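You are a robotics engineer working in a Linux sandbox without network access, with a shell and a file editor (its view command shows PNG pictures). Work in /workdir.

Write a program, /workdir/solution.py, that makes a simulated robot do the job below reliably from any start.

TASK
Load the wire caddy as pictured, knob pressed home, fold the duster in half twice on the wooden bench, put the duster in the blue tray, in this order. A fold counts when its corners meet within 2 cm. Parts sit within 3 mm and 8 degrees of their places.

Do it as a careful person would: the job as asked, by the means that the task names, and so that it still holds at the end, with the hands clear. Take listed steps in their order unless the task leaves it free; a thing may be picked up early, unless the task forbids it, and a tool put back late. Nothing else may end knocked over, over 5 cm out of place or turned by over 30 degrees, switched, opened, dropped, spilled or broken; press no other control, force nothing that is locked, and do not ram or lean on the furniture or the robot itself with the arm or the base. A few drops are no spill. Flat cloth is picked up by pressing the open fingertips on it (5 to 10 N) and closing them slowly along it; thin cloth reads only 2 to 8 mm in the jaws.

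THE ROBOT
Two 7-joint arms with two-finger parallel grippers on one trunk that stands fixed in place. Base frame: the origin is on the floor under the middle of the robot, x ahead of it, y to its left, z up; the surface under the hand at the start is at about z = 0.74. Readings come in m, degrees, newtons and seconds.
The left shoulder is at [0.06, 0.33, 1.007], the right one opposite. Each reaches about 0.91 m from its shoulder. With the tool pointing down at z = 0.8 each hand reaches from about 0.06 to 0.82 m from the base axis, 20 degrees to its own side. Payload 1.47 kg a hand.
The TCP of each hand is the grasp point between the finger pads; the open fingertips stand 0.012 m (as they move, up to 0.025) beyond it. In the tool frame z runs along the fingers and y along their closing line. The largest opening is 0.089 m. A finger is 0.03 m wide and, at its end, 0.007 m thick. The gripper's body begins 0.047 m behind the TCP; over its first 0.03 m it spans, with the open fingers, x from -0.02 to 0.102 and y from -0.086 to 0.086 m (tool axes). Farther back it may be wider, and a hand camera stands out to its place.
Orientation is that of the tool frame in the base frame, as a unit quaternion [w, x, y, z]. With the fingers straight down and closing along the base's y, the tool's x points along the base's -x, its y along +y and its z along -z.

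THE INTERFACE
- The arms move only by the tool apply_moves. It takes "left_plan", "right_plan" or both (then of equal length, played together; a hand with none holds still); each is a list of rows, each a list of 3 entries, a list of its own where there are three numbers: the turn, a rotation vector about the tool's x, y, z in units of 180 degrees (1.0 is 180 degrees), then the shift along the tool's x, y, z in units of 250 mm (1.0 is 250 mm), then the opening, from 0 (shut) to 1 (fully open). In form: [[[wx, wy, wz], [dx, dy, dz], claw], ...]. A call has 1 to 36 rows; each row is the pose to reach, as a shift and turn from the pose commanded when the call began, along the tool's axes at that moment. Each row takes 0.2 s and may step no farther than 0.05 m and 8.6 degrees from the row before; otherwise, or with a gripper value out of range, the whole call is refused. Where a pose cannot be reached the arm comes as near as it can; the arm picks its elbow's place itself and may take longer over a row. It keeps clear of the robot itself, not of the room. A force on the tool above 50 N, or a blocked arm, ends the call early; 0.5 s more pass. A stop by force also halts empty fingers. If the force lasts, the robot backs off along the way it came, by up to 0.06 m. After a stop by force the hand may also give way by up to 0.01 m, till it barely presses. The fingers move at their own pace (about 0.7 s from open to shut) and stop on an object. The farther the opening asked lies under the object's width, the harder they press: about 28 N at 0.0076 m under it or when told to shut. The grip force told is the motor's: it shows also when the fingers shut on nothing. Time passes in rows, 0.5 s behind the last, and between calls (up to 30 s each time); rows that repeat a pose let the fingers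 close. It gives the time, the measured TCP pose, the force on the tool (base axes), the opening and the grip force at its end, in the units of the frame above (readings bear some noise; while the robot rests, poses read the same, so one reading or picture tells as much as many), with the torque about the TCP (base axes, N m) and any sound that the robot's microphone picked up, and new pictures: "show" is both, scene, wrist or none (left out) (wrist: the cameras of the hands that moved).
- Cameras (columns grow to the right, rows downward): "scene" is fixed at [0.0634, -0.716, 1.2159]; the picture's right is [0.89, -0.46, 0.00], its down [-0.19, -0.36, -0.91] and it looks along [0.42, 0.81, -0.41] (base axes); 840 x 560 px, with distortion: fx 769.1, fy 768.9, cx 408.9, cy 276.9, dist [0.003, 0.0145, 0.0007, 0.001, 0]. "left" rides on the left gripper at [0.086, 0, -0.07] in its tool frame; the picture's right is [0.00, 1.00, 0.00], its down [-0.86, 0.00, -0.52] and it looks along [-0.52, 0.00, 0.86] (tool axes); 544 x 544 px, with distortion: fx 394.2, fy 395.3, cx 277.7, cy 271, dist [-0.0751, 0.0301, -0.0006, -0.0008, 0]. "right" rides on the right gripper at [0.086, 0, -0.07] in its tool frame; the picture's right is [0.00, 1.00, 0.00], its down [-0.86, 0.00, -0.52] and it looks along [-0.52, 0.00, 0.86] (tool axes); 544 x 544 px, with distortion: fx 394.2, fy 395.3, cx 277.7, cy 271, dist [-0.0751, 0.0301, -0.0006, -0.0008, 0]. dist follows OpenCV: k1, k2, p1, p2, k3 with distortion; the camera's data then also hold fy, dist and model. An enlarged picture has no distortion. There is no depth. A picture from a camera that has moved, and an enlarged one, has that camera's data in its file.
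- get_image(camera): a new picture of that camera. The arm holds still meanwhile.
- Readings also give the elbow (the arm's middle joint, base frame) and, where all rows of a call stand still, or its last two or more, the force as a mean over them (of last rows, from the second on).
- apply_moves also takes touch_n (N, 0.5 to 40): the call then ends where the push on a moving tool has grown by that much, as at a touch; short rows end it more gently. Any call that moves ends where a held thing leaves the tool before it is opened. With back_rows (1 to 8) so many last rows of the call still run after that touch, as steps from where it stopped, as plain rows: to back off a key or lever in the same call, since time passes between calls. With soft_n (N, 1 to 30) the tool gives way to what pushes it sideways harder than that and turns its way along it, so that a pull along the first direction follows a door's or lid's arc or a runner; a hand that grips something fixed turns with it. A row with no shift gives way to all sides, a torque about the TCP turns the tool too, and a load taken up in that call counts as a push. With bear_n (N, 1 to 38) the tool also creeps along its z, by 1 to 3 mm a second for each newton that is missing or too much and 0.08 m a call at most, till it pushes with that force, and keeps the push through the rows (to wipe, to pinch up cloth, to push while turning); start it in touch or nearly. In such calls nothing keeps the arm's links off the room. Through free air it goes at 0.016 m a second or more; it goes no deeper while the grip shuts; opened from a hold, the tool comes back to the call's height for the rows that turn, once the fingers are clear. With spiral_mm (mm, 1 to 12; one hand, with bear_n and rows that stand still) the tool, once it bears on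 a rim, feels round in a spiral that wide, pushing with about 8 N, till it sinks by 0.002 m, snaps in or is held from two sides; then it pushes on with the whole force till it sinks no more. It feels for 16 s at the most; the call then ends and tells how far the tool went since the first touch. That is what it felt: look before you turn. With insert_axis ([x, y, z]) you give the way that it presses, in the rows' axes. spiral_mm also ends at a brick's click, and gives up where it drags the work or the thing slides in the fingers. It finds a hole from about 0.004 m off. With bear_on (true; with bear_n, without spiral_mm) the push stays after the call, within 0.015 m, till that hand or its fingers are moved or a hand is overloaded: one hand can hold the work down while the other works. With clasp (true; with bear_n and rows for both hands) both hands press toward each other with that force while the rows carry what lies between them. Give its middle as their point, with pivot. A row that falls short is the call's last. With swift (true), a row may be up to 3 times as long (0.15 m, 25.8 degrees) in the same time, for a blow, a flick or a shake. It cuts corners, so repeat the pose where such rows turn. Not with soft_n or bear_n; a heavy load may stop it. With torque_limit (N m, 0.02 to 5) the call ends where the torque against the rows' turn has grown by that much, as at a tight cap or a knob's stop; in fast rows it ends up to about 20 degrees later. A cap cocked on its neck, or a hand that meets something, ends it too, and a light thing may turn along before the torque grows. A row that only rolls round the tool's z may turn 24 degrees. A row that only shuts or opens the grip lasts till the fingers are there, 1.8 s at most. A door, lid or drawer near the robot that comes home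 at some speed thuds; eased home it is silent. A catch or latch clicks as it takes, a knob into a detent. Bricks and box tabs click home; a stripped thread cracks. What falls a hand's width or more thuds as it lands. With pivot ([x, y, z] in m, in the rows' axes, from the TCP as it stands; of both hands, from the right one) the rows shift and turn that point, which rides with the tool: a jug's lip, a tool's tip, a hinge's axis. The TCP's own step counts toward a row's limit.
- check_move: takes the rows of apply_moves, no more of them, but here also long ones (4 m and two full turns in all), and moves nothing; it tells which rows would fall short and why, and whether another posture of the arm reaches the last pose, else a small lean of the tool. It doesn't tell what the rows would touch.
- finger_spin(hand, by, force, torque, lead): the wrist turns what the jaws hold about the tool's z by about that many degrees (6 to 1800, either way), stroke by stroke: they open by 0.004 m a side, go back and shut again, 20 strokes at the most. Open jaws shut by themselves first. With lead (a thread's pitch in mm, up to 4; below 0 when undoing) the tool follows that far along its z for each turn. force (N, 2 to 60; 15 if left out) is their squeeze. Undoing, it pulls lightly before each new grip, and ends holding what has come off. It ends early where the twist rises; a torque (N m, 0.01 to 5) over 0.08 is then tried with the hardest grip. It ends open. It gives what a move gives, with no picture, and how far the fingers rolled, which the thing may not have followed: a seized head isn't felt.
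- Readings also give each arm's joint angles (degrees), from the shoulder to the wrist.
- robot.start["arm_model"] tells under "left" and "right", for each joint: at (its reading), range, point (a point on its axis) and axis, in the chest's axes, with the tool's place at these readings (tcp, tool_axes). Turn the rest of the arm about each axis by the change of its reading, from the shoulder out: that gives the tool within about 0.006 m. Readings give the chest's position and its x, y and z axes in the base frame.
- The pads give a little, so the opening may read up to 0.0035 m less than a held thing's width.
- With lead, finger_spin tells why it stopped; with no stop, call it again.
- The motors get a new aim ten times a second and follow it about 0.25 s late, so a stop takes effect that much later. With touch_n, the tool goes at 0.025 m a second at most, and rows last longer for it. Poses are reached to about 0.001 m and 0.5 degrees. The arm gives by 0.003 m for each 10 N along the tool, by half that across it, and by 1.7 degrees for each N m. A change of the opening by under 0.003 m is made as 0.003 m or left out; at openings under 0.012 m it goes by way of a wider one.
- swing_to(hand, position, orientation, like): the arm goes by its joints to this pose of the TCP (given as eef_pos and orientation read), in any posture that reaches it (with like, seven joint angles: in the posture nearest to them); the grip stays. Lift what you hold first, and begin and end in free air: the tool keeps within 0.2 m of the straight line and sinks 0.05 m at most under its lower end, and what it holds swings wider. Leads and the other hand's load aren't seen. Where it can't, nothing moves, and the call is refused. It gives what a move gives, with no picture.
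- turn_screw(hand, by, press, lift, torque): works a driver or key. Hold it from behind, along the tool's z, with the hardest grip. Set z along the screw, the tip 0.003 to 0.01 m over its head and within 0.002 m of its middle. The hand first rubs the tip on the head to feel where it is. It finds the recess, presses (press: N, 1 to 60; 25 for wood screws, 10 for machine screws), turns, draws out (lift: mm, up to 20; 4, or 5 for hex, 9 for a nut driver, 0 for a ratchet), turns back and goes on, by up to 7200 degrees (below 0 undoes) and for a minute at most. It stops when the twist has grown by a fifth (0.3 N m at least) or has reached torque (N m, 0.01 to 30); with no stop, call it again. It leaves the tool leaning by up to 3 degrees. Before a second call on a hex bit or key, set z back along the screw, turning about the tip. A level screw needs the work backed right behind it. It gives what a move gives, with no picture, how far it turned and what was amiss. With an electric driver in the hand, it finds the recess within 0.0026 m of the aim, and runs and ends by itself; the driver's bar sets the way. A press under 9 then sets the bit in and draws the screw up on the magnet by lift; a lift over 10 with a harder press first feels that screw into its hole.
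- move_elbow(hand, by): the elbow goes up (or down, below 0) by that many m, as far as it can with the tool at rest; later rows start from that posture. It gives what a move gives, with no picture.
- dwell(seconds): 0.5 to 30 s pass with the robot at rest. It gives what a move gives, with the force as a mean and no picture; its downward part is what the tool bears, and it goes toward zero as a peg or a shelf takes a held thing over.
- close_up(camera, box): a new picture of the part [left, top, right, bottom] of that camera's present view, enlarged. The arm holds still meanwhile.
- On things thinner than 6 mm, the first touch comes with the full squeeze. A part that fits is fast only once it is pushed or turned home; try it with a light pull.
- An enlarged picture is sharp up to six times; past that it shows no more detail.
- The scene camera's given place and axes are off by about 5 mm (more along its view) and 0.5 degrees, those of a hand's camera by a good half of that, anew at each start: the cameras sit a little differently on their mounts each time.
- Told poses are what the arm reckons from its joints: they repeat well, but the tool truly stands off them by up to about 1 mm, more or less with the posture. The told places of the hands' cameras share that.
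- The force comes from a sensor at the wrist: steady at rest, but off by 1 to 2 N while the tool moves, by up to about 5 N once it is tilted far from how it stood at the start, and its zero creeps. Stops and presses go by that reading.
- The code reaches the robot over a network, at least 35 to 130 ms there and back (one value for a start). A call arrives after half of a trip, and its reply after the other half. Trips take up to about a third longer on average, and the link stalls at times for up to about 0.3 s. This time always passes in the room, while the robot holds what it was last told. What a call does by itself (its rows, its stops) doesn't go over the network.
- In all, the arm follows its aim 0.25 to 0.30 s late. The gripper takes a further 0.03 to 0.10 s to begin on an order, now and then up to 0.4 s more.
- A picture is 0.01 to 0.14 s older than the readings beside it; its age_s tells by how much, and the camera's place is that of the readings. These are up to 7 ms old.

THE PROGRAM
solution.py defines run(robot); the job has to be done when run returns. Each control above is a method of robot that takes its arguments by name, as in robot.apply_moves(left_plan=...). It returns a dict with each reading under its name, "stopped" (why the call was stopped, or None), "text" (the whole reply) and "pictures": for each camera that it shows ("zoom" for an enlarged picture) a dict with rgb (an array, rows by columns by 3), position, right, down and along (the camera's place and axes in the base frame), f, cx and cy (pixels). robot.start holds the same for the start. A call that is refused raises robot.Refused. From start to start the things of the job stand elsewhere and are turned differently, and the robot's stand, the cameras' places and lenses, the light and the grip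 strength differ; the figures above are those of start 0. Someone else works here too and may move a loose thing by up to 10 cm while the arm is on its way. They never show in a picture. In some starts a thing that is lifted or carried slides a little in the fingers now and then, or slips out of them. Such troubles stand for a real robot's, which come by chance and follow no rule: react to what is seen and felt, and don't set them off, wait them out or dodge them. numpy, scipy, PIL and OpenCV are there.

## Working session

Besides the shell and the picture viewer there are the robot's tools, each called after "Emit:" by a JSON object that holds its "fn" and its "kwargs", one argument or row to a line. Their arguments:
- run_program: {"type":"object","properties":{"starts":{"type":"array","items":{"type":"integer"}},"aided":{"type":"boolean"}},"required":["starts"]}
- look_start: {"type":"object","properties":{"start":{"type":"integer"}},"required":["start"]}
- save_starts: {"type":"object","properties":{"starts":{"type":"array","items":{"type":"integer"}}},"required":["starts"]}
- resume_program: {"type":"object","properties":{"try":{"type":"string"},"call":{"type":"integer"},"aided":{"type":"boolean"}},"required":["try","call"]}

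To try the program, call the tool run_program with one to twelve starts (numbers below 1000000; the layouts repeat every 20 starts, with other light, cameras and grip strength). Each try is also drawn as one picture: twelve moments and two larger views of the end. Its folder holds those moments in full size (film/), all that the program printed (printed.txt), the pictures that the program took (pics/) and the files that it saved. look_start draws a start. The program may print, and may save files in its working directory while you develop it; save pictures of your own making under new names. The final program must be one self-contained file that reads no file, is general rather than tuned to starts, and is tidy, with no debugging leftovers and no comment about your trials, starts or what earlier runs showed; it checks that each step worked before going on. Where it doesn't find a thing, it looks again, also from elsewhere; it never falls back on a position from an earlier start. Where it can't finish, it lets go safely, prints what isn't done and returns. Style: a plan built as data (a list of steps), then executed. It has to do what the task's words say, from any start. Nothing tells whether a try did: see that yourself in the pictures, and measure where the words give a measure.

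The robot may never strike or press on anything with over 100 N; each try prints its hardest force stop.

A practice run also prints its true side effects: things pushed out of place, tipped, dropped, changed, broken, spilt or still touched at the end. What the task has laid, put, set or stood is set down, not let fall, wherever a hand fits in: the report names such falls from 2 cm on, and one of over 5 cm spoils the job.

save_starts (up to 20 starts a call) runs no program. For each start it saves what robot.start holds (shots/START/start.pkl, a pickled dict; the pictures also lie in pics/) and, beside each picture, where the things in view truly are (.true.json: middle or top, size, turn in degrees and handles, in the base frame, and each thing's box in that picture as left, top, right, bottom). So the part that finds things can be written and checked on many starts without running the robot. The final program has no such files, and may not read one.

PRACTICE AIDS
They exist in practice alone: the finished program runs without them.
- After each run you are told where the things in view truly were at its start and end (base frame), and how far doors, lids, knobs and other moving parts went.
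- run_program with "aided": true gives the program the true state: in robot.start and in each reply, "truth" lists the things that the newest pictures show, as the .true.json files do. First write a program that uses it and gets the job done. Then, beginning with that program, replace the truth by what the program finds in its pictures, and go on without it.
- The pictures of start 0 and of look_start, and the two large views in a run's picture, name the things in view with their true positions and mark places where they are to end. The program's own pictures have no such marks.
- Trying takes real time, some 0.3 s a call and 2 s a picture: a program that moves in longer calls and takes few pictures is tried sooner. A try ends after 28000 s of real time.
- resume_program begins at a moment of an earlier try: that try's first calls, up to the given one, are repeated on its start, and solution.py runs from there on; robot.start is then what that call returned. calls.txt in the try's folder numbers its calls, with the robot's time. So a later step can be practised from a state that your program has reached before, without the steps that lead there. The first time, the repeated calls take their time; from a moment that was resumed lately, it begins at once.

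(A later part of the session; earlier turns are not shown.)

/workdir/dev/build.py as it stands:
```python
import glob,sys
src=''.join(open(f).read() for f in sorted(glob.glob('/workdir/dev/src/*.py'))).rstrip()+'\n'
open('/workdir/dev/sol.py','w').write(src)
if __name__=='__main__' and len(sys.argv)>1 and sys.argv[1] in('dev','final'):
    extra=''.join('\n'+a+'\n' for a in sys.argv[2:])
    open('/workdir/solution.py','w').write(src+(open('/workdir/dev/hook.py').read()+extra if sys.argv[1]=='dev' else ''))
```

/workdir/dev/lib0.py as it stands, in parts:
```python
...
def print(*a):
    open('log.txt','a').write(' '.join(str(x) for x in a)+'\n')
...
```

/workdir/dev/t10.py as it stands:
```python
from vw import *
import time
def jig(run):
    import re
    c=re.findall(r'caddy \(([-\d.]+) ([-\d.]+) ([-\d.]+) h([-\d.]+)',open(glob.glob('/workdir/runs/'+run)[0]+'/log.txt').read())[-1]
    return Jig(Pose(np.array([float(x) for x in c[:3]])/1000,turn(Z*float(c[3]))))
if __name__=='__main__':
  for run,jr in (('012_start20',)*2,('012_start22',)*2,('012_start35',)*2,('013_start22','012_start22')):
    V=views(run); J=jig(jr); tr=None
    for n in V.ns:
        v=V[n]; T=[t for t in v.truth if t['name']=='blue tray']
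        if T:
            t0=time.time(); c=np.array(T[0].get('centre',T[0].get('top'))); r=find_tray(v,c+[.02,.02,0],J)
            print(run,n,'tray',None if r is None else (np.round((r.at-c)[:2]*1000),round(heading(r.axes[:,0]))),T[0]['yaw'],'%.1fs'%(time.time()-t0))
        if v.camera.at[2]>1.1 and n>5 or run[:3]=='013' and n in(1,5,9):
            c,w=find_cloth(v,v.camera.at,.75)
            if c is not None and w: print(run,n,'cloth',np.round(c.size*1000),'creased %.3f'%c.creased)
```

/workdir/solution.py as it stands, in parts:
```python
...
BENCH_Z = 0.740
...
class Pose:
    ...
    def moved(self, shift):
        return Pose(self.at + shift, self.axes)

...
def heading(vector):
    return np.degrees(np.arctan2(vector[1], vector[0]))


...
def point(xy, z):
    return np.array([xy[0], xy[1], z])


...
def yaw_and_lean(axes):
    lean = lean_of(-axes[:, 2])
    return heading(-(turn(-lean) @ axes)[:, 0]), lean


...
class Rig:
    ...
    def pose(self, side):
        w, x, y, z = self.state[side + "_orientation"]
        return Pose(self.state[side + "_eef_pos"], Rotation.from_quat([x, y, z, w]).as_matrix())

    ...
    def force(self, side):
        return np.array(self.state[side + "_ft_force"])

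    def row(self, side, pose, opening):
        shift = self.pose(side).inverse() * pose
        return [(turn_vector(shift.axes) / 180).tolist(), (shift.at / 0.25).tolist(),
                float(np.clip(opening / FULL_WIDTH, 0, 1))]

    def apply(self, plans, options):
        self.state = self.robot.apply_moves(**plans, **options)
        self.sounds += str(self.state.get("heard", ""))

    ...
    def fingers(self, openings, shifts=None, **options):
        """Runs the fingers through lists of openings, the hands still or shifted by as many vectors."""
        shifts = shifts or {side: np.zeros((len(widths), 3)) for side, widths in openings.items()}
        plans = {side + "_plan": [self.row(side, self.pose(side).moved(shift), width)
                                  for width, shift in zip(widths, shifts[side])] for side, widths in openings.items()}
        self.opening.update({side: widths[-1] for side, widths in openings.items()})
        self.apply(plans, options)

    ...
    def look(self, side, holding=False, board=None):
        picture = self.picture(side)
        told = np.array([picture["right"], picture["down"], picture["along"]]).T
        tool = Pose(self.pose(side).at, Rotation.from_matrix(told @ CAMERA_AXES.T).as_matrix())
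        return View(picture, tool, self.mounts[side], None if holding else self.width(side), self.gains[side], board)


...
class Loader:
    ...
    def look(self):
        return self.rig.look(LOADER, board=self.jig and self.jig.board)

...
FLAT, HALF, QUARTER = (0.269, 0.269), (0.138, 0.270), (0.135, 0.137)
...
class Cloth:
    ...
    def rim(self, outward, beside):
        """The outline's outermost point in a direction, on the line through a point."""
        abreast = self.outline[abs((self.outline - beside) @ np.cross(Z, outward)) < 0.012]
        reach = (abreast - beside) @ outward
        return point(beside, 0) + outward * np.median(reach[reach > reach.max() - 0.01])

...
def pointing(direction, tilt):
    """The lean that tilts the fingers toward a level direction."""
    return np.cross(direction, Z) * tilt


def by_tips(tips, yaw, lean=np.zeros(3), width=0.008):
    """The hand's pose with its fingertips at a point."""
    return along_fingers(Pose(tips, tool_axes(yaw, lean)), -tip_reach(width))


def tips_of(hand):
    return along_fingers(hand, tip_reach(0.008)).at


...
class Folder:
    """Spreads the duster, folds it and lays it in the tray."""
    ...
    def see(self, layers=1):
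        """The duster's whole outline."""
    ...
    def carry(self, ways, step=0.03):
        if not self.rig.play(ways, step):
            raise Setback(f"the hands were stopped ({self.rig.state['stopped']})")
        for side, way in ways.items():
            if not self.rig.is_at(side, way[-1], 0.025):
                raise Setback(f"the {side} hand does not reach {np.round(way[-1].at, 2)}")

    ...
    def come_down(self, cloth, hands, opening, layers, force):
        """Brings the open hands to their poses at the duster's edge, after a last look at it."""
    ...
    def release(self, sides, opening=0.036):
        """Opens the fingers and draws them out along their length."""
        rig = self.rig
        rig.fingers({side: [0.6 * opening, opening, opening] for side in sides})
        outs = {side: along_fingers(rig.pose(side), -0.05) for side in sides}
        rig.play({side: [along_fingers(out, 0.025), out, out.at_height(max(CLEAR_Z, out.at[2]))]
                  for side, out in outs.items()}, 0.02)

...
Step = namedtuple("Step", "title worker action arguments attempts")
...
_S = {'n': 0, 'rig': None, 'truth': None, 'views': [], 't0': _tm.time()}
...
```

```bash
cd /workdir/dev; cat > x_m1.py <<'E'

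def corners_now():
    d=[t for t in _S['truth'] or [] if t['name']=='duster']
    return np.array(d[0]['own_corners'])*1000 if d else np.zeros((4,3))
def stages2(edge,inward,yaw,bite,height,tilt1,gap,n,sink):
    for width in np.linspace(bite+gap, height/np.sin(np.radians(tilt1))-0.007, n):
        tilt=np.arcsin(height/(width+0.007))
        tips=point(edge+inward*(bite-width/2*np.cos(tilt)), BENCH_Z-sink+height-width/2*np.sin(tilt))
        yield by_tips(tips,yaw,pointing(inward,np.degrees(tilt)),width),width
def grip(self,cloth,side,inward,v):
    rig,ahead=self.rig,cloth.frame.axes[:,0]
    edge=cloth.rim(-inward,cloth.frame.at-ahead*0.012)
    if v['kind']=='pinch':
        self.come_down(cloth,{side:by_tips(point(edge+inward*(v['bite']-v['open']/2),BENCH_Z+0.010),heading(-ahead),pointing(inward,v['tilt']),v['open'])},v['open'],2,7)
        ws=[v['open']]*2+list(np.linspace(v['open'],0,10)[1:])+[0]*2
        rig.fingers({side:ws},{side:[inward*(v['open']-max(w,0.008))/2 for w in ws]},bear_n=v['n'])
        return 'z%.1f'%(rig.pose(side).at[2]*1000)
    st=list(stages2(edge,inward,heading(-ahead),v['bite'],v['h'],v['t'],v.get('gap',0.010),v.get('rows',10),0))
    self.come_down(cloth,{side:st[0][0].moved(Z*0.002)},st[0][1],2,12)
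    f0=rig.force(side)
    rig.fingers({side:[st[0][1]]*2},bear_n=v['n'])
    f1=rig.force(side); dz=rig.pose(side).at[2]-st[0][0].at[2]
    rig.apply({side+'_plan':[rig.row(side,p.moved(Z*(dz-v.get('extra',0))),w) for p,w in st[1:]]},{})
    f2=rig.force(side)
    rig.fingers({side:[0.004,0]})
    return 'dz%.1f F%.1f %.1f %.1f %.1f'%(dz*1000,f0[2],f1[2],f2[2],rig.force(side)[2])
def trial(self,name):
    rig,side=self.rig,'left'; v=VARS[name]
    cloth=self.see(2); c0=corners_now(); way=-cloth.frame.axes[:,1]
    L=[i for i in np.argsort(-c0[:,1])[:2]]; L=sorted(L,key=lambda i:c0[i,2])
    if not np.all(abs(cloth.size-HALF)<0.025): return False
    msg=grip(self,cloth,side,way,v); w=rig.width(side)
    s0=rig.pose(side); start=tips_of(s0); yaw,lean=yaw_and_lean(s0.axes)
    end=point(cloth.rim(way,start)-way*0.036,BENCH_Z+0.022)
    arc=[by_tips(start+(end-start)*(1-np.cos(np.pi*s))/2+Z*0.08*np.sin(np.pi*s),yaw,(1-s)*lean-s*pointing(way,22)) for s in np.arange(0,17)/16]
    self.carry({side:arc[1:]}); vw=rig.look(side); c1=corners_now()
    open('res.txt','a').write('%s before %s %s w%.1f %.1f after %s tip %.0f V%d\n'%(name,np.int32(c0[L[1]]-c0[L[0]]).tolist(),msg,w*1000,rig.width(side)*1000,np.int32(c1[L[0]]-c1[L[1]]).tolist(),c1[L[1],1]-tips_of(rig.pose(side))[1]*1000,vw.n))
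    self.carry({side:arc[::-1][1:-1]+[arc[0].moved(Z*0.004-way*0.002)]})
    self.release([side]); return True
def trials(self):
    names=list(VARS); k=int(self.rig.mounts['left'].at[0]*1e6)%len(names)
    for name in (names[k:]+names[:k])*REPS:
        if not trial(self,name): break
Folder.trials=trials
PLAN=PLAN[:1]+PLAN[10:12]+[Step('trials','folder','trials',(),1)]
E
python3 build.py dev "$(cat x_m1.py)" "REPS=1
VARS={'A':dict(kind='scoop',bite=.032,h=.009,t=28,n=5),
'B':dict(kind='scoop',bite=.040,h=.011,t=32,n=5,rows=12),
'C':dict(kind='scoop',bite=.032,h=.007,t=22,n=7),
'D':dict(kind='pinch',bite=.034,open=.046,tilt=7,n=7),
'E':dict(kind='scoop',bite=.032,h=.012,t=38,n=4),
'F':dict(kind='scoop',bite=.046,h=.009,t=28,n=6,rows=14)}"; python3 -c "
import ast;ast.parse(open('/workdir/solution.py').read())"
```

```text
(no output)
```

Emit:
{"fn": "run_program", "kwargs": {
  "starts": [68,69,76,62],
  "aided": true
}}

```text
start 68: the program ran to its end; ended at 296 s after 138 calls; force stops 0; side effects: none; picture: runs/017_start68/film.png
truly, at the start (base frame, m): wire reel middle [0.434, 0.523, 0.763], turned 167.0 degrees; wire reel middle [0.458, 0.361, 0.763], turned -90.0 degrees; wire reel middle [0.361, 0.521, 0.763], turned -57.0 degrees; wire reel middle [0.417, 0.437, 0.763], turned 59.0 degrees; wire reel middle [0.351, 0.323, 0.763], turned -3.0 degrees; wire reel middle [0.346, 0.447, 0.763], turned 24.0 degrees; top bar middle [0.519, 0.467, 0.758], turned -90.0 degrees; knob middle [0.499, 0.3, 0.75], turned 0.0 degrees; duster middle [0.51, 0.151, 0.758], its own corners [[0.45, 0.165, 0.743], [0.492, 0.083, 0.743], [0.603, 0.069, 0.743], [0.531, 0.3, 0.746]], 44% lying open; wooden bench top [0.695, 0.165, 0.74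], turned -90.0 degrees; blue tray top [0.442, -0.215, 0.744], turned -101.0 degrees; wire caddy board middle [0.49, 0.445, 0.748], turned -90.0 degrees; wire caddy middle [0.595, 0.445, 0.793], turned -90.0 degrees; red plug middle [0.569, 0.626, 0.746], turned -1.0 degrees; red plug middle [0.611, 0.626, 0.746], turned -179.0 degrees; wire caddy leaflet middle [0.756, 0.18, 0.873], turned -89.0 degrees
truly, at the end (base frame, m): wire reel middle [0.434, 0.523, 0.763], turned 167.0 degrees; wire reel middle [0.351, 0.323, 0.763], turned -3.0 degrees; wire reel middle [0.346, 0.447, 0.763], turned 24.0 degrees; knob middle [0.499, 0.3, 0.75], turned 0.0 degrees; duster middle [0.405, 0.131, 0.746], its own corners [[0.355, 0.265, 0.743], [0.335, 0.001, 0.743], [0.334, 0.005, 0.749], [0.348, 0.268, 0.747]], 51% lying open; wooden bench top [0.695, 0.165, 0.74], turned -90.0 degrees; blue tray top [0.442, -0.215, 0.744], turned -101.0 degrees; wire caddy board middle [0.49, 0.445, 0.748], turned -90.0 degrees; wire caddy middle [0.595, 0.445, 0.793], turned -90.0 degrees; wire caddy leaflet middle [0.756, 0.18, 0.873], turned -89.0 degrees; blue tray middle [0.442, -0.215, 0.752], turned -101.0 degrees; red plug middle [0.569, 0.626, 0.746], turned -1.0 degrees; red plug middle [0.611, 0.626, 0.746], turned -179.0 degrees
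The caddy is loaded, and the duster lies folded in the tray.

start 69: the program ran to its end; ended at 1331 s after 495 calls; force stops 0; side effects: none; picture: runs/017_start69/film.png
truly, at the start (base frame, m): wire reel middle [0.437, 0.402, 0.763], turned -177.0 degrees; wire reel middle [0.458, 0.211, 0.763], turned -90.0 degrees; wire reel middle [0.366, 0.177, 0.763], turned 5.0 degrees; wire reel middle [0.458, 0.295, 0.763], turned -90.0 degrees; wire reel middle [0.523, 0.179, 0.763], turned 102.0 degrees; wire reel middle [0.33, 0.297, 0.76], turned 25.0 degrees; top bar middle [0.519, 0.317, 0.758], turned -90.0 degrees; knob middle [0.505, 0.422, 0.759], turned 176.0 degrees; duster middle [0.51, 0.001, 0.758], its own corners [[0.45, 0.015, 0.743], [0.492, -0.067, 0.743], [0.603, -0.081, 0.743], [0.531, 0.15, 0.746]], 44% lying open; wooden bench top [0.695, 0.015, 0.74], turned -90.0 degrees; blue tray top [0.436, -0.348, 0.744], turned -90.0 degrees; wire caddy board middle [0.49, 0.295, 0.748], turned -90.0 degrees; wire caddy middle [0.595, 0.295, 0.793], turned -90.0 degrees; blue tray middle [0.436, -0.348, 0.752], turned -90.0 degrees; red plug middle [0.569, 0.476, 0.746], turned -1.0 degrees; wire caddy leaflet middle [0.773, -0.01, 0.873], turned -90.0 degrees
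truly, at the end (base frame, m): wire reel middle [0.437, 0.402, 0.763], turned -177.0 degrees; wire reel middle [0.458, 0.211, 0.763], turned -90.0 degrees; wire reel middle [0.366, 0.177, 0.763], turned 5.0 degrees; wire reel middle [0.458, 0.295, 0.763], turned -90.0 degrees; wire reel middle [0.523, 0.179, 0.763], turned 102.0 degrees; wire reel middle [0.33, 0.297, 0.76], turned 25.0 degrees; top bar middle [0.519, 0.317, 0.758], turned -90.0 degrees; knob middle [0.505, 0.422, 0.759], turned 176.0 degrees; duster middle [0.469, -0.035, 0.744], its own corners [[0.599, 0.095, 0.744], [0.599, -0.164, 0.743], [0.388, -0.169, 0.743], [0.388, 0.097, 0.743]], 90% lying open; wooden bench top [0.695, 0.015, 0.74], turned -90.0 degrees; wire caddy leaflet middle [0.773, -0.01, 0.873], turned -90.0 degrees; wire caddy middle [0.595, 0.295, 0.793], turned -90.0 degrees; wire caddy board middle [0.49, 0.295, 0.748], turned -90.0 degrees; blue tray middle [0.436, -0.348, 0.752], turned -90.0 degrees; green plug middle [0.799, -0.446, 0.746], turned -180.0 degrees; green plug middle [0.841, -0.446, 0.746], turned 0.0 degrees
Stopped, because the duster does not lie flat. Not done: duster spread flat; duster folded once; trials.

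start 76: the program ran to its end; ended at 286 s after 138 calls; force stops 0; side effects: none; picture: runs/017_start76/film.png
truly, at the start (base frame, m): wire reel middle [0.413, 0.399, 0.763], turned 27.0 degrees; wire reel middle [0.408, 0.211, 0.763], turned -90.0 degrees; wire reel middle [0.296, 0.421, 0.763], turned 31.0 degrees; wire reel middle [0.408, 0.295, 0.763], turned -90.0 degrees; wire reel middle [0.299, 0.178, 0.763], turned 179.0 degrees; wire reel middle [0.304, 0.275, 0.763], turned 57.0 degrees; top bar middle [0.469, 0.317, 0.758], turned -90.0 degrees; knob middle [0.469, 0.187, 0.759], turned -90.0 degrees; duster middle [0.46, 0.001, 0.758], its own corners [[0.4, 0.015, 0.743], [0.442, -0.067, 0.743], [0.553, -0.081, 0.743], [0.481, 0.15, 0.746]], 44% lying open; wooden bench top [0.645, 0.015, 0.74], turned -90.0 degrees; red plug middle [0.519, 0.476, 0.746], turned -1.0 degrees; red plug middle [0.561, 0.476, 0.746], turned -179.0 degrees; black plug middle [0.594, 0.476, 0.746], turned -1.0 degrees; wire caddy middle [0.545, 0.295, 0.793], turned -90.0 degrees; red lead middle [0.54, 0.558, 0.743]; wire caddy board middle [0.44, 0.295, 0.748], turned -90.0 degrees
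truly, at the end (base frame, m): wire reel middle [0.296, 0.421, 0.763], turned 31.0 degrees; wire reel middle [0.299, 0.178, 0.763], turned 179.0 degrees; wire reel middle [0.304, 0.275, 0.763], turned 57.0 degrees; knob middle [0.469, 0.187, 0.759], turned -90.0 degrees; duster middle [0.348, -0.046, 0.749], its own corners [[0.259, -0.012, 0.743], [0.29, -0.169, 0.748], [0.285, -0.162, 0.752], [0.298, 0.099, 0.743]], 48% lying open; wooden bench top [0.645, 0.015, 0.74], turned -90.0 degrees; blue tray top [0.404, -0.377, 0.744], turned -90.0 degrees; wire caddy board middle [0.44, 0.295, 0.748], turned -90.0 degrees; blue tray middle [0.404, -0.377, 0.752], turned -90.0 degrees; wire caddy middle [0.545, 0.295, 0.793], turned -90.0 degrees; wire caddy leaflet middle [0.717, 0.006, 0.873], turned -91.0 degrees; red plug middle [0.519, 0.476, 0.746], turned -1.0 degrees
The caddy is loaded, and the duster lies folded in the tray.

start 62: the program ran to its end; ended at 324 s after 166 calls; force stops 0; side effects: none; picture: runs/017_start62/film.png
truly, at the start (base frame, m): wire reel middle [0.493, 0.552, 0.763], turned 86.0 degrees; wire reel middle [0.492, 0.314, 0.763], turned -177.0 degrees; wire reel middle [0.428, 0.529, 0.763], turned -90.0 degrees; wire reel middle [0.508, 0.445, 0.763], turned -90.0 degrees; wire reel middle [0.383, 0.305, 0.76], turned 54.0 degrees; wire reel middle [0.433, 0.409, 0.763], turned 26.0 degrees; top bar middle [0.569, 0.467, 0.758], turned -90.0 degrees; knob middle [0.564, 0.361, 0.759], turned -54.0 degrees; duster middle [0.56, 0.151, 0.758], its own corners [[0.5, 0.165, 0.743], [0.542, 0.083, 0.743], [0.653, 0.069, 0.743], [0.581, 0.3, 0.746]], 44% lying open; wooden bench top [0.745, 0.165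, 0.74], turned -90.0 degrees; blue tray top [0.508, -0.216, 0.744], turned -90.0 degrees; wire caddy board middle [0.54, 0.445, 0.748], turned -90.0 degrees; wire caddy middle [0.645, 0.445, 0.793], turned -90.0 degrees; red plug middle [0.619, 0.626, 0.746], turned -1.0 degrees; red plug middle [0.661, 0.626, 0.746], turned -179.0 degrees; black plug middle [0.694, 0.626, 0.746], turned -1.0 degrees
truly, at the end (base frame, m): wire reel middle [0.492, 0.314, 0.763], turned -177.0 degrees; wire reel middle [0.428, 0.529, 0.763], turned -90.0 degrees; wire reel middle [0.508, 0.445, 0.763], turned -90.0 degrees; wire reel middle [0.383, 0.305, 0.76], turned 54.0 degrees; wire reel middle [0.433, 0.409, 0.763], turned 26.0 degrees; duster middle [0.454, 0.116, 0.746], its own corners [[0.398, 0.249, 0.743], [0.389, -0.017, 0.744], [0.388, -0.014, 0.75], [0.393, 0.253, 0.748]], 52% lying open; wooden bench top [0.745, 0.165, 0.74], turned -90.0 degrees; blue tray top [0.508, -0.216, 0.744], turned -90.0 degrees; wire caddy board middle [0.54, 0.445, 0.748], turned -90.0 degrees; wire caddy middle [0.645, 0.445, 0.793], turned -90.0 degrees; wire caddy leaflet middle [0.824, 0.125, 0.873], turned -91.0 degrees; blue tray middle [0.508, -0.216, 0.752], turned -90.0 degrees
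The caddy is loaded, and the duster lies folded in the tray.
```

```bash
cd /workdir/dev; cat /workdir/runs/017*/res.txt | sort | cut -c1-150;  awk '/STEP duster spread/{f=1} f' /workdir/runs/017_start69/log.txt | cut -c1-200 | grep -vE "shows_in|come_down|pinch ->" | head -50; python3 pk.py '017_start69' 'STEP duster spread' 18
```

```text
A before [-2, 4, 5] dz-0.4 F0.3 6.3 0.8 1.4 w6.4 4.4 after [-4, -10, -9] tip 12 V33
A before [-5, 0, 5] dz0.0 F-0.1 5.7 5.5 2.8 w8.4 6.9 after [8, 16, -10] tip 5 V36
A before [2, 0, 5] dz-0.1 F0.6 2.8 4.2 2.3 w5.5 5.1 after [-2, -11, -8] tip 6 V32
B before [-15, -65, 13] dz-0.3 F0.2 3.0 1.2 0.4 w6.0 4.8 after [49, -105, 33] tip 116 V36
B before [-2, -4, 8] dz-0.7 F-0.2 10.3 5.3 1.8 w8.4 6.9 after [4, 11, -7] tip 9 V21
B before [-7, -2, 4] dz-0.5 F0.5 4.7 4.4 1.2 w10.1 9.1 after [3, 5, -12] tip -7 V40
C before [-10, -1, 5] dz0.4 F1.1 2.5 4.2 4.4 w10.8 10.8 after [-4, 7, -12] tip -13 V45
C before [-8, 1, 4] dz1.1 F1.7 4.1 2.6 5.3 w8.4 6.9 after [8, -5, -7] tip 9 V24
C before [1, -4, 6] dz-0.5 F0.7 9.5 10.8 7.7 w10.8 11.2 after [7, 23, -4] tip -3 V21
D before [-3, -2, 5] z769.5 w9.2 7.5 after [3, 18, -13] tip 5 V24
D before [-4, 3, 5] z771.1 w8.4 7.6 after [-3, 2, -17] tip -2 V50
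D before [-8, 2, 4] z770.1 w8.1 6.3 after [4, -8, -10] tip 5 V27
E before [-5, 4, 5] dz-0.2 F0.4 0.5 1.1 1.0 w10.8 10.4 after [-1, 8, -13] tip -16 V53
E before [-5, 5, 4] dz-0.3 F-0.1 2.6 2.2 -0.1 w7.5 7.5 after [-3, 8, -14] tip -11 V30
E before [0, 0, 6] dz-0.2 F0.1 0.3 1.1 1.5 w8.8 7.5 after [4, 23, -12] tip -1 V27
F before [-1, 3, 6] dz-0.2 F0.2 5.8 6.1 3.8 w8.5 7.2 after [-1, 5, -7] tip 13 V30
F before [-6, 2, 3] dz-0.1 F-0.7 6.8 7.3 4.4 w8.4 7.5 after [7, 9, -9] tip 12 V33
F before [6, -5, 6] dz-0.1 F0.3 5.2 6.4 6.1 w11.6 7.6 after [7, 17, -1] tip 10 V29
  19.8 === STEP duster spread flat real 44
  22.9    mv l <329.2 469.9 1020.9 y-150 l-0.2,-0.3> F[0.0, 0.2, 0.0] w88.9  
  24.4    mv r <394.2 -344.4 1096.9 y-180 l-0.3,-21.2> F[0.2, -0.4, 0.4] w88.9  
  24.4   V6 right TRUE [[450, 15, 743], [492, -67, 743], [603, -81, 743], [531, 150, 746]] 0.44 0.801
  24.4 find_tray [0.4503, -0.344] -> (438.3 -347.0 744.0 h0.0 l0.0,0.0)
  26.9    mv r <330.0 -470.0 1019.3 y170 l0.2,0.1> F[0.0, 0.1, -0.1] w88.9  
  30.8    mv l <413.7 -34.1 1097.2 y180 l-0.1,-21.2> F[0.4, -0.1, -0.1] w88.9  
  30.8   V7 left TRUE [[450, 15, 743], [492, -67, 743], [603, -81, 743], [531, 150, 746]] 0.44 0.801
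  30.8 see -> Cloth (522.1 18.9 0.0 h19.3 l0.0,0.0) size [191. 243.] sides [ 99. 150. 217. 158.] area 0.0320 cr 0.096
  30.8 is_block Cloth (522.1 18.9 0.0 h19.3 l0.0,0.0) size [191. 243.] sides [ 99. 150. 217. 158.] area 0.0320 cr 0.096 [0.269 0.269] -> False
  30.8 corner_grip right -> [<607.7 -58.7 770.9 y77 l0.9,3.9> [-0.9744, 0.2249, 0.0] 0.024]
  30.8 corner_grip left -> [<544.9 129.7 770.9 y-44 l-2.9,2.8> [-0.6947, -0.7193, -0.0] 0.024]
  37.4    mv r <608.0 -59.1 830.2 y77 l0.7,4.1> F[0.3, 0.0, -0.1] w39.9 l <544.3 129.9 831.0 y-44 l-2.9,2.5> F[0.1, 0.2, -0.4] w39.9  
  37.4   V8 right TRUE [[450, 15, 743], [492, -67, 743], [603, -81, 743], [531, 150, 746]] 0.44 0.801
  37.4   V9 left TRUE [[450, 15, 743], [492, -67, 743], [603, -81, 743], [531, 150, 746]] 0.44 0.801
  39.0    mv r <608.4 -58.0 796.2 y77 l0.7,3.9> F[0.2, 0.2, 0.0] w39.9 l <544.7 130.4 796.7 y-44 l-2.8,2.8> F[0.1, 0.0, -0.1] w39.9  
  40.9    mv r <607.3 -59.0 770.9 y77 l1.4,3.8> F[0.6, 0.2, -0.1] w39.9 l <545.0 129.0 770.8 y-44 l-2.9,2.9> F[0.2, 0.0, -0.4] w39.9 {'touch_n': 7} 
  48.6    fg r <592.7 -55.2 768.0 y77 l1.5,3.5> F[2.1, -0.6, 5.9] w5.3 l <534.8 116.4 766.4 y-44 l-3.1,2.6> F[1.8, 1.0, 5.9] w5.9 {'bear_n': 7} 
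  52.7    mv r <345.5 -138.8 1010.9 y90 l-0.2,0.5> F[0.4, 0.0, -0.2] w4.9 l <346.7 66.7 1010.6 y-90 l0.2,0.2> F[0.3, -0.2, -0.2] w5.9  
  52.7      OFF right <347.3 -138.9 1015.0 y90 l0.0,0.0> [28.8 -25.7 4.1 134.2 2.1 72 121.8] 
  52.7      OFF left <347.3 69.1 1015.0 y-90 l0.0,0.0> [-0.2 -21.5 37.2 126.3 13.3 71.9 121] 
  58.0    mv r <579.0 -138.2 778.0 y90 l0.2,-0.2> F[0.1, -0.1, 0.1] w4.9 l <576.5 68.8 777.4 y-90 l0.1,0.2> F[0.1, -0.2, -0.3] w5.9  
  59.7    fg r <578.6 -138.2 777.9 y90 l0.1,-0.2> F[0.3, 0.0, -0.2] w36.0 l <576.7 68.9 777.2 y-90 l0.1,0.2> F[0.2, -0.2, -0.3] w36.0  
  62.8    mv r <578.1 -138.7 900.1 y90 l0.1,-0.2> F[0.3, 0.1, -0.4] w36.0 l <576.4 68.7 898.6 y-90 l0.1,0.2> F[0.3, 0.0, -0.2] w36.0  
  62.8 lay_out -> None
  65.9    mv r <329.0 -468.5 1021.0 y170 l-0.1,-0.1> F[0.3, 0.4, -0.4] w36.0  
  69.0    mv l <412.0 -34.3 1095.8 y180 l0.1,-21.2> F[0.4, 0.0, -0.2] w88.9  
  69.0   V11 left TRUE [[336, 104, 743], [365, -160, 748], [599, -161, 748], [602, 96, 744]] 0.95 0.765
  69.0 see -> Cloth (466.6 -28.1 0.0 h-0.4 l0.0,0.0) size [273. 267.] sides [270. 250. 264. 262.] area 0.0692 cr 0.000
  69.0 is_block Cloth (466.6 -28.1 0.0 h-0.4 l0.0,0.0) size [273. 267.] sides [270. 250. 264. 262.] area 0.0692 cr 0.000 [0.269 0.269] -> False
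  69.0 corner_grip right -> [<358.3 -134.9 770.9 y115 l1.7,-3.6> [0.9065, 0.4223, -0.0] 0.024]
  69.0 corner_grip left -> [<340.3 79.9 770.9 y-94 l-0.3,-4.0> [0.998, -0.0627, 0.0] 0.024]
  74.6    mv r <356.0 -134.1 832.0 y115 l1.8,-3.4> F[0.4, 0.1, 0.1] w39.9 l <341.4 79.8 831.8 y-94 l-0.4,-4.1> F[0.5, 0.1, -0.4] w39.5  
  74.6   V12 right TRUE [[336, 104, 743], [365, -160, 748], [599, -161, 748], [602, 96, 744]] 0.95 0.765
  74.6   V15 left TRUE [[336, 104, 743], [365, -160, 748], [599, -161, 748], [602, 96, 744]] 0.95 0.765
  76.6    mv r <358.4 -135.2 795.6 y115 l1.7,-3.5> F[0.4, 0.0, -0.1] w39.9 l <339.7 79.4 795.1 y-94 l-0.3,-3.9> F[0.3, 0.0, -0.5] w39.5  
  78.3    mv r <358.6 -135.5 770.9 y115 l1.9,-3.9> F[0.3, 0.1, 0.0] w39.9 l <340.5 79.9 771.7 y-94 l-0.4,-4.0> F[0.3, 0.3, -0.4] w39.5 {'touch_n': 7} 
  86.0    fg r <375.5 -126.7 767.9 y115 l1.8,-4.0> F[-1.7, -1.4, 7.3] w8.0 l <358.4 78.0 767.0 y-94 l-0.1,-4.2> F[-1.5, 0.4, 6.6] w5.9 {'bear_n': 7} 
  89.8    mv r <347.6 -139.0 1013.3 y90 l0.0,0.0> F[0.3, 0.0, -0.3] w5.9 l <348.1 70.2 1012.4 y-90 l-0.2,-0.2> F[0.0, -0.2, -0.3] w5.9  
  95.2    mv r <576.8 -138.6 776.6 y90 l0.0,0.0> F[0.4, 0.1, -0.1] w5.9 l <575.8 69.5 776.1 y-90 l0.2,0.3> F[-0.1, -0.1, -0.1] w5.9  
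  96.8    fg r <576.4 -138.8 776.2 y90 l0.0,0.0> F[0.5, 0.0, -0.1] w36.0 l <576.0 69.8 776.3 y-90 l0.2,0.3> F[0.0, -0.1, -0.1] w36.0  
  99.2    mv r <576.8 -138.8 900.0 y90 l0.0,0.0> F[0.9, -0.3, -0.2] w36.0 l <576.0 70.3 898.5 y-90 l0.2,0.3> F[0.1, 0.6, -0.5] w36.0  
  99.2 lay_out -> None
 102.8    mv r <331.0 -469.5 1020.8 y170 l0.0,0.3> F[0.5, 0.0, -0.1] w36.0  
 106.1    mv l <411.3 -34.0 1096.4 y180 l-0.2,-21.3> F[0.0, -0.3, 0.0] w88.9  
 106.1   V16 left TRUE [[607, 93, 745], [601, -169, 743], [390, -170, 743], [392, 97, 743]] 0.89 0.751
 106.1 see -> Cloth (484.8 -36.5 0.0 h-0.6 l0.0,0.0) size [245. 279.] sides [245. 241. 267. 277.] area 0.0656 cr 0.000
 106.1 is_block Cloth (484.8 -36.5 0.0 h-0.6 l0.0,0.0) size [245. 279.] sides [245. 241. 267. 277.] area 0.0656 cr 0.000 [0.269 0.269] -> False
 106.1 corner_grip right -> [<597.2 -145.2 770.9 y86 l0.2,4.0> [-0.9981, 0.0616, 0.0] 0.024]
 106.1 corner_grip left -> [<600.9 69.2 770.9 y-90 l0.0,4.0> [-1.0, -0.0, -0.0] 0.024]
```

View /workdir/tmp/a.png

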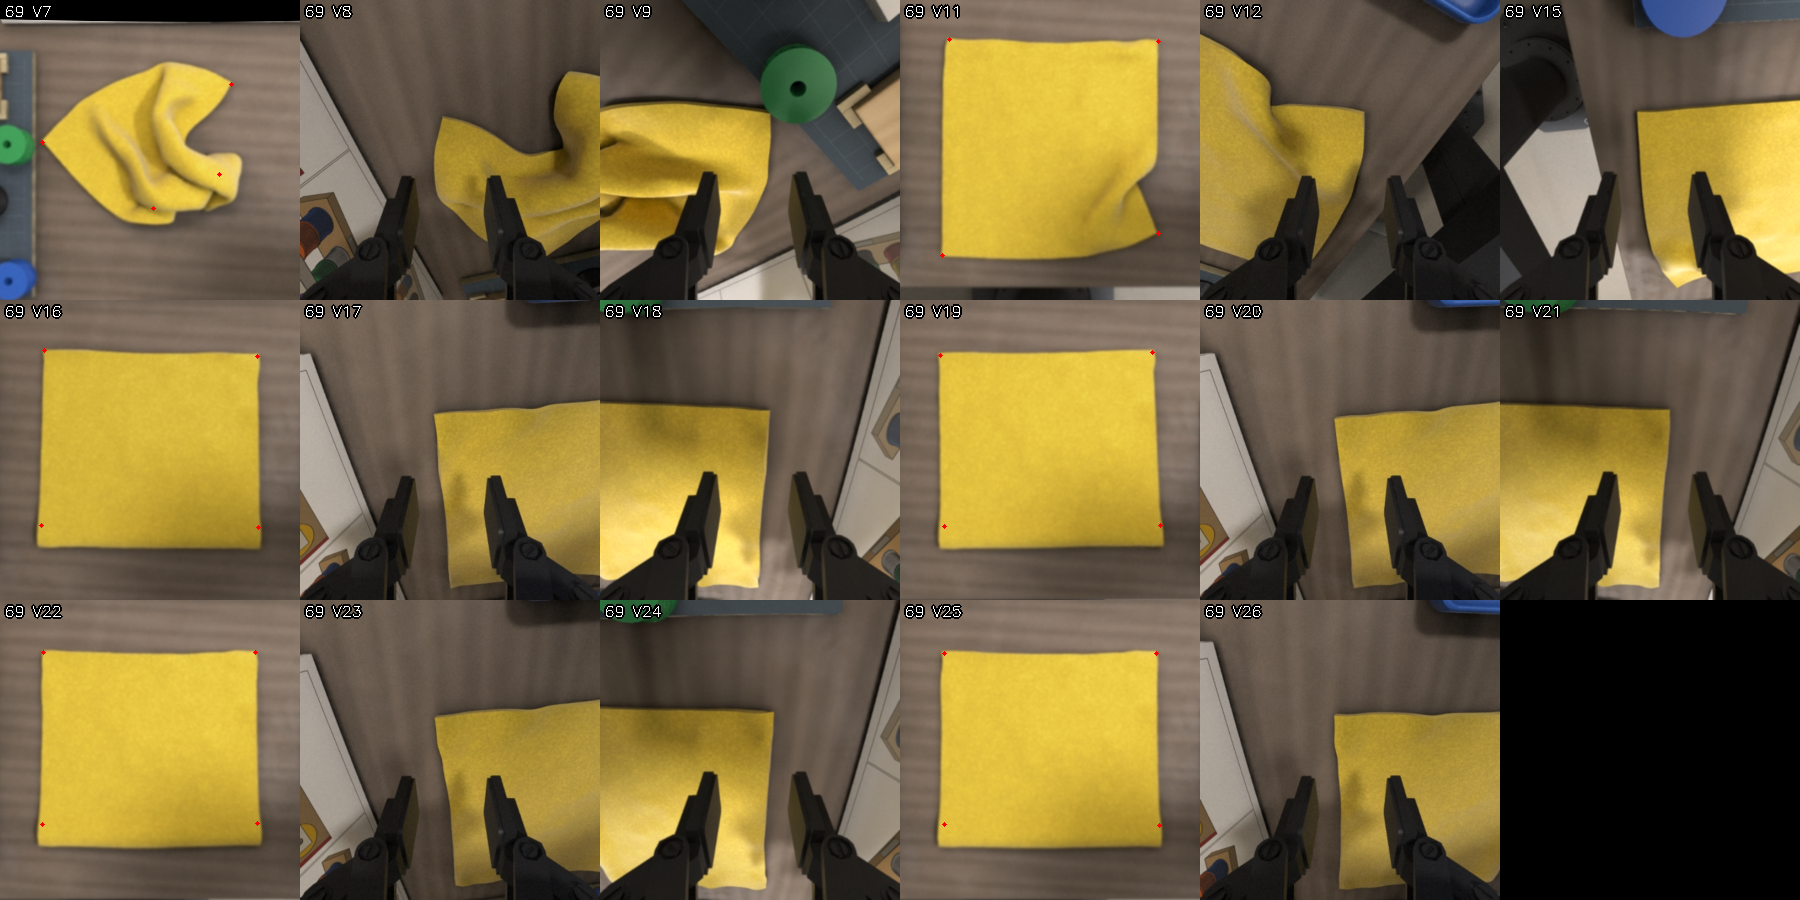

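```bash
cd /workdir/dev; ls /workdir/runs/017_start69/film/; python3 - <<'E'
import cv2,glob,numpy as np
fs=sorted(glob.glob('/workdir/runs/017_start69/film/*'))
ims=[cv2.imread(f) for f in fs]; print(ims[0].shape)
ims=[cv2.resize(i,(600,400)) for i in ims[:12]]
cv2.imwrite('/workdir/tmp/a.png',np.vstack([np.hstack(ims[k:k+3]) for k in range(0,12,3)]))
E
grep -E "left TRUE" /workdir/runs/017_start69/log.txt | awk 'NR%2==1' | cut -c1-120 | sed -n '3,40p' | awk 'NR%3==0'
```

```text
00_0s.png
01_58s.png
02_95s.png
03_150s.png
04_222s.png
05_325s.png
06_413s.png
07_583s.png
08_805s.png
09_1050s.png
10_1167s.png
11_1331s.png
(400, 640, 3)
 181.2   V22 left TRUE [[602, 95, 743], [602, -166, 743], [391, -169, 743], [390, 96, 743]] 0.89 0.752
 288.8   V32 left TRUE [[599, 94, 743], [603, -167, 743], [392, -172, 743], [389, 94, 743]] 0.88 0.752
 396.4   V43 left TRUE [[601, 94, 743], [601, -166, 743], [390, -171, 743], [390, 95, 743]] 0.89 0.751
 506.1   V53 left TRUE [[600, 94, 743], [601, -165, 743], [390, -170, 743], [389, 96, 743]] 0.89 0.751
 614.3   V62 left TRUE [[599, 95, 743], [601, -166, 743], [390, -171, 743], [388, 95, 743]] 0.89 0.752
 722.4   V73 left TRUE [[600, 96, 743], [602, -166, 743], [391, -171, 743], [389, 95, 743]] 0.9 0.751
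 832.8   V83 left TRUE [[600, 97, 743], [603, -164, 743], [392, -170, 743], [389, 96, 743]] 0.89 0.752
 944.9   V92 left TRUE [[599, 96, 743], [599, -166, 743], [388, -168, 743], [390, 97, 743]] 0.9 0.751
1053.1   V101 left TRUE [[599, 95, 743], [600, -166, 743], [389, -171, 743], [388, 95, 743]] 0.9 0.751
1161.0   V112 left TRUE [[599, 96, 743], [600, -165, 743], [390, -169, 743], [389, 97, 743]] 0.9 0.752
1266.7   V121 left TRUE [[599, 96, 743], [601, -165, 743], [390, -170, 743], [389, 96, 743]] 0.9 0.751
```

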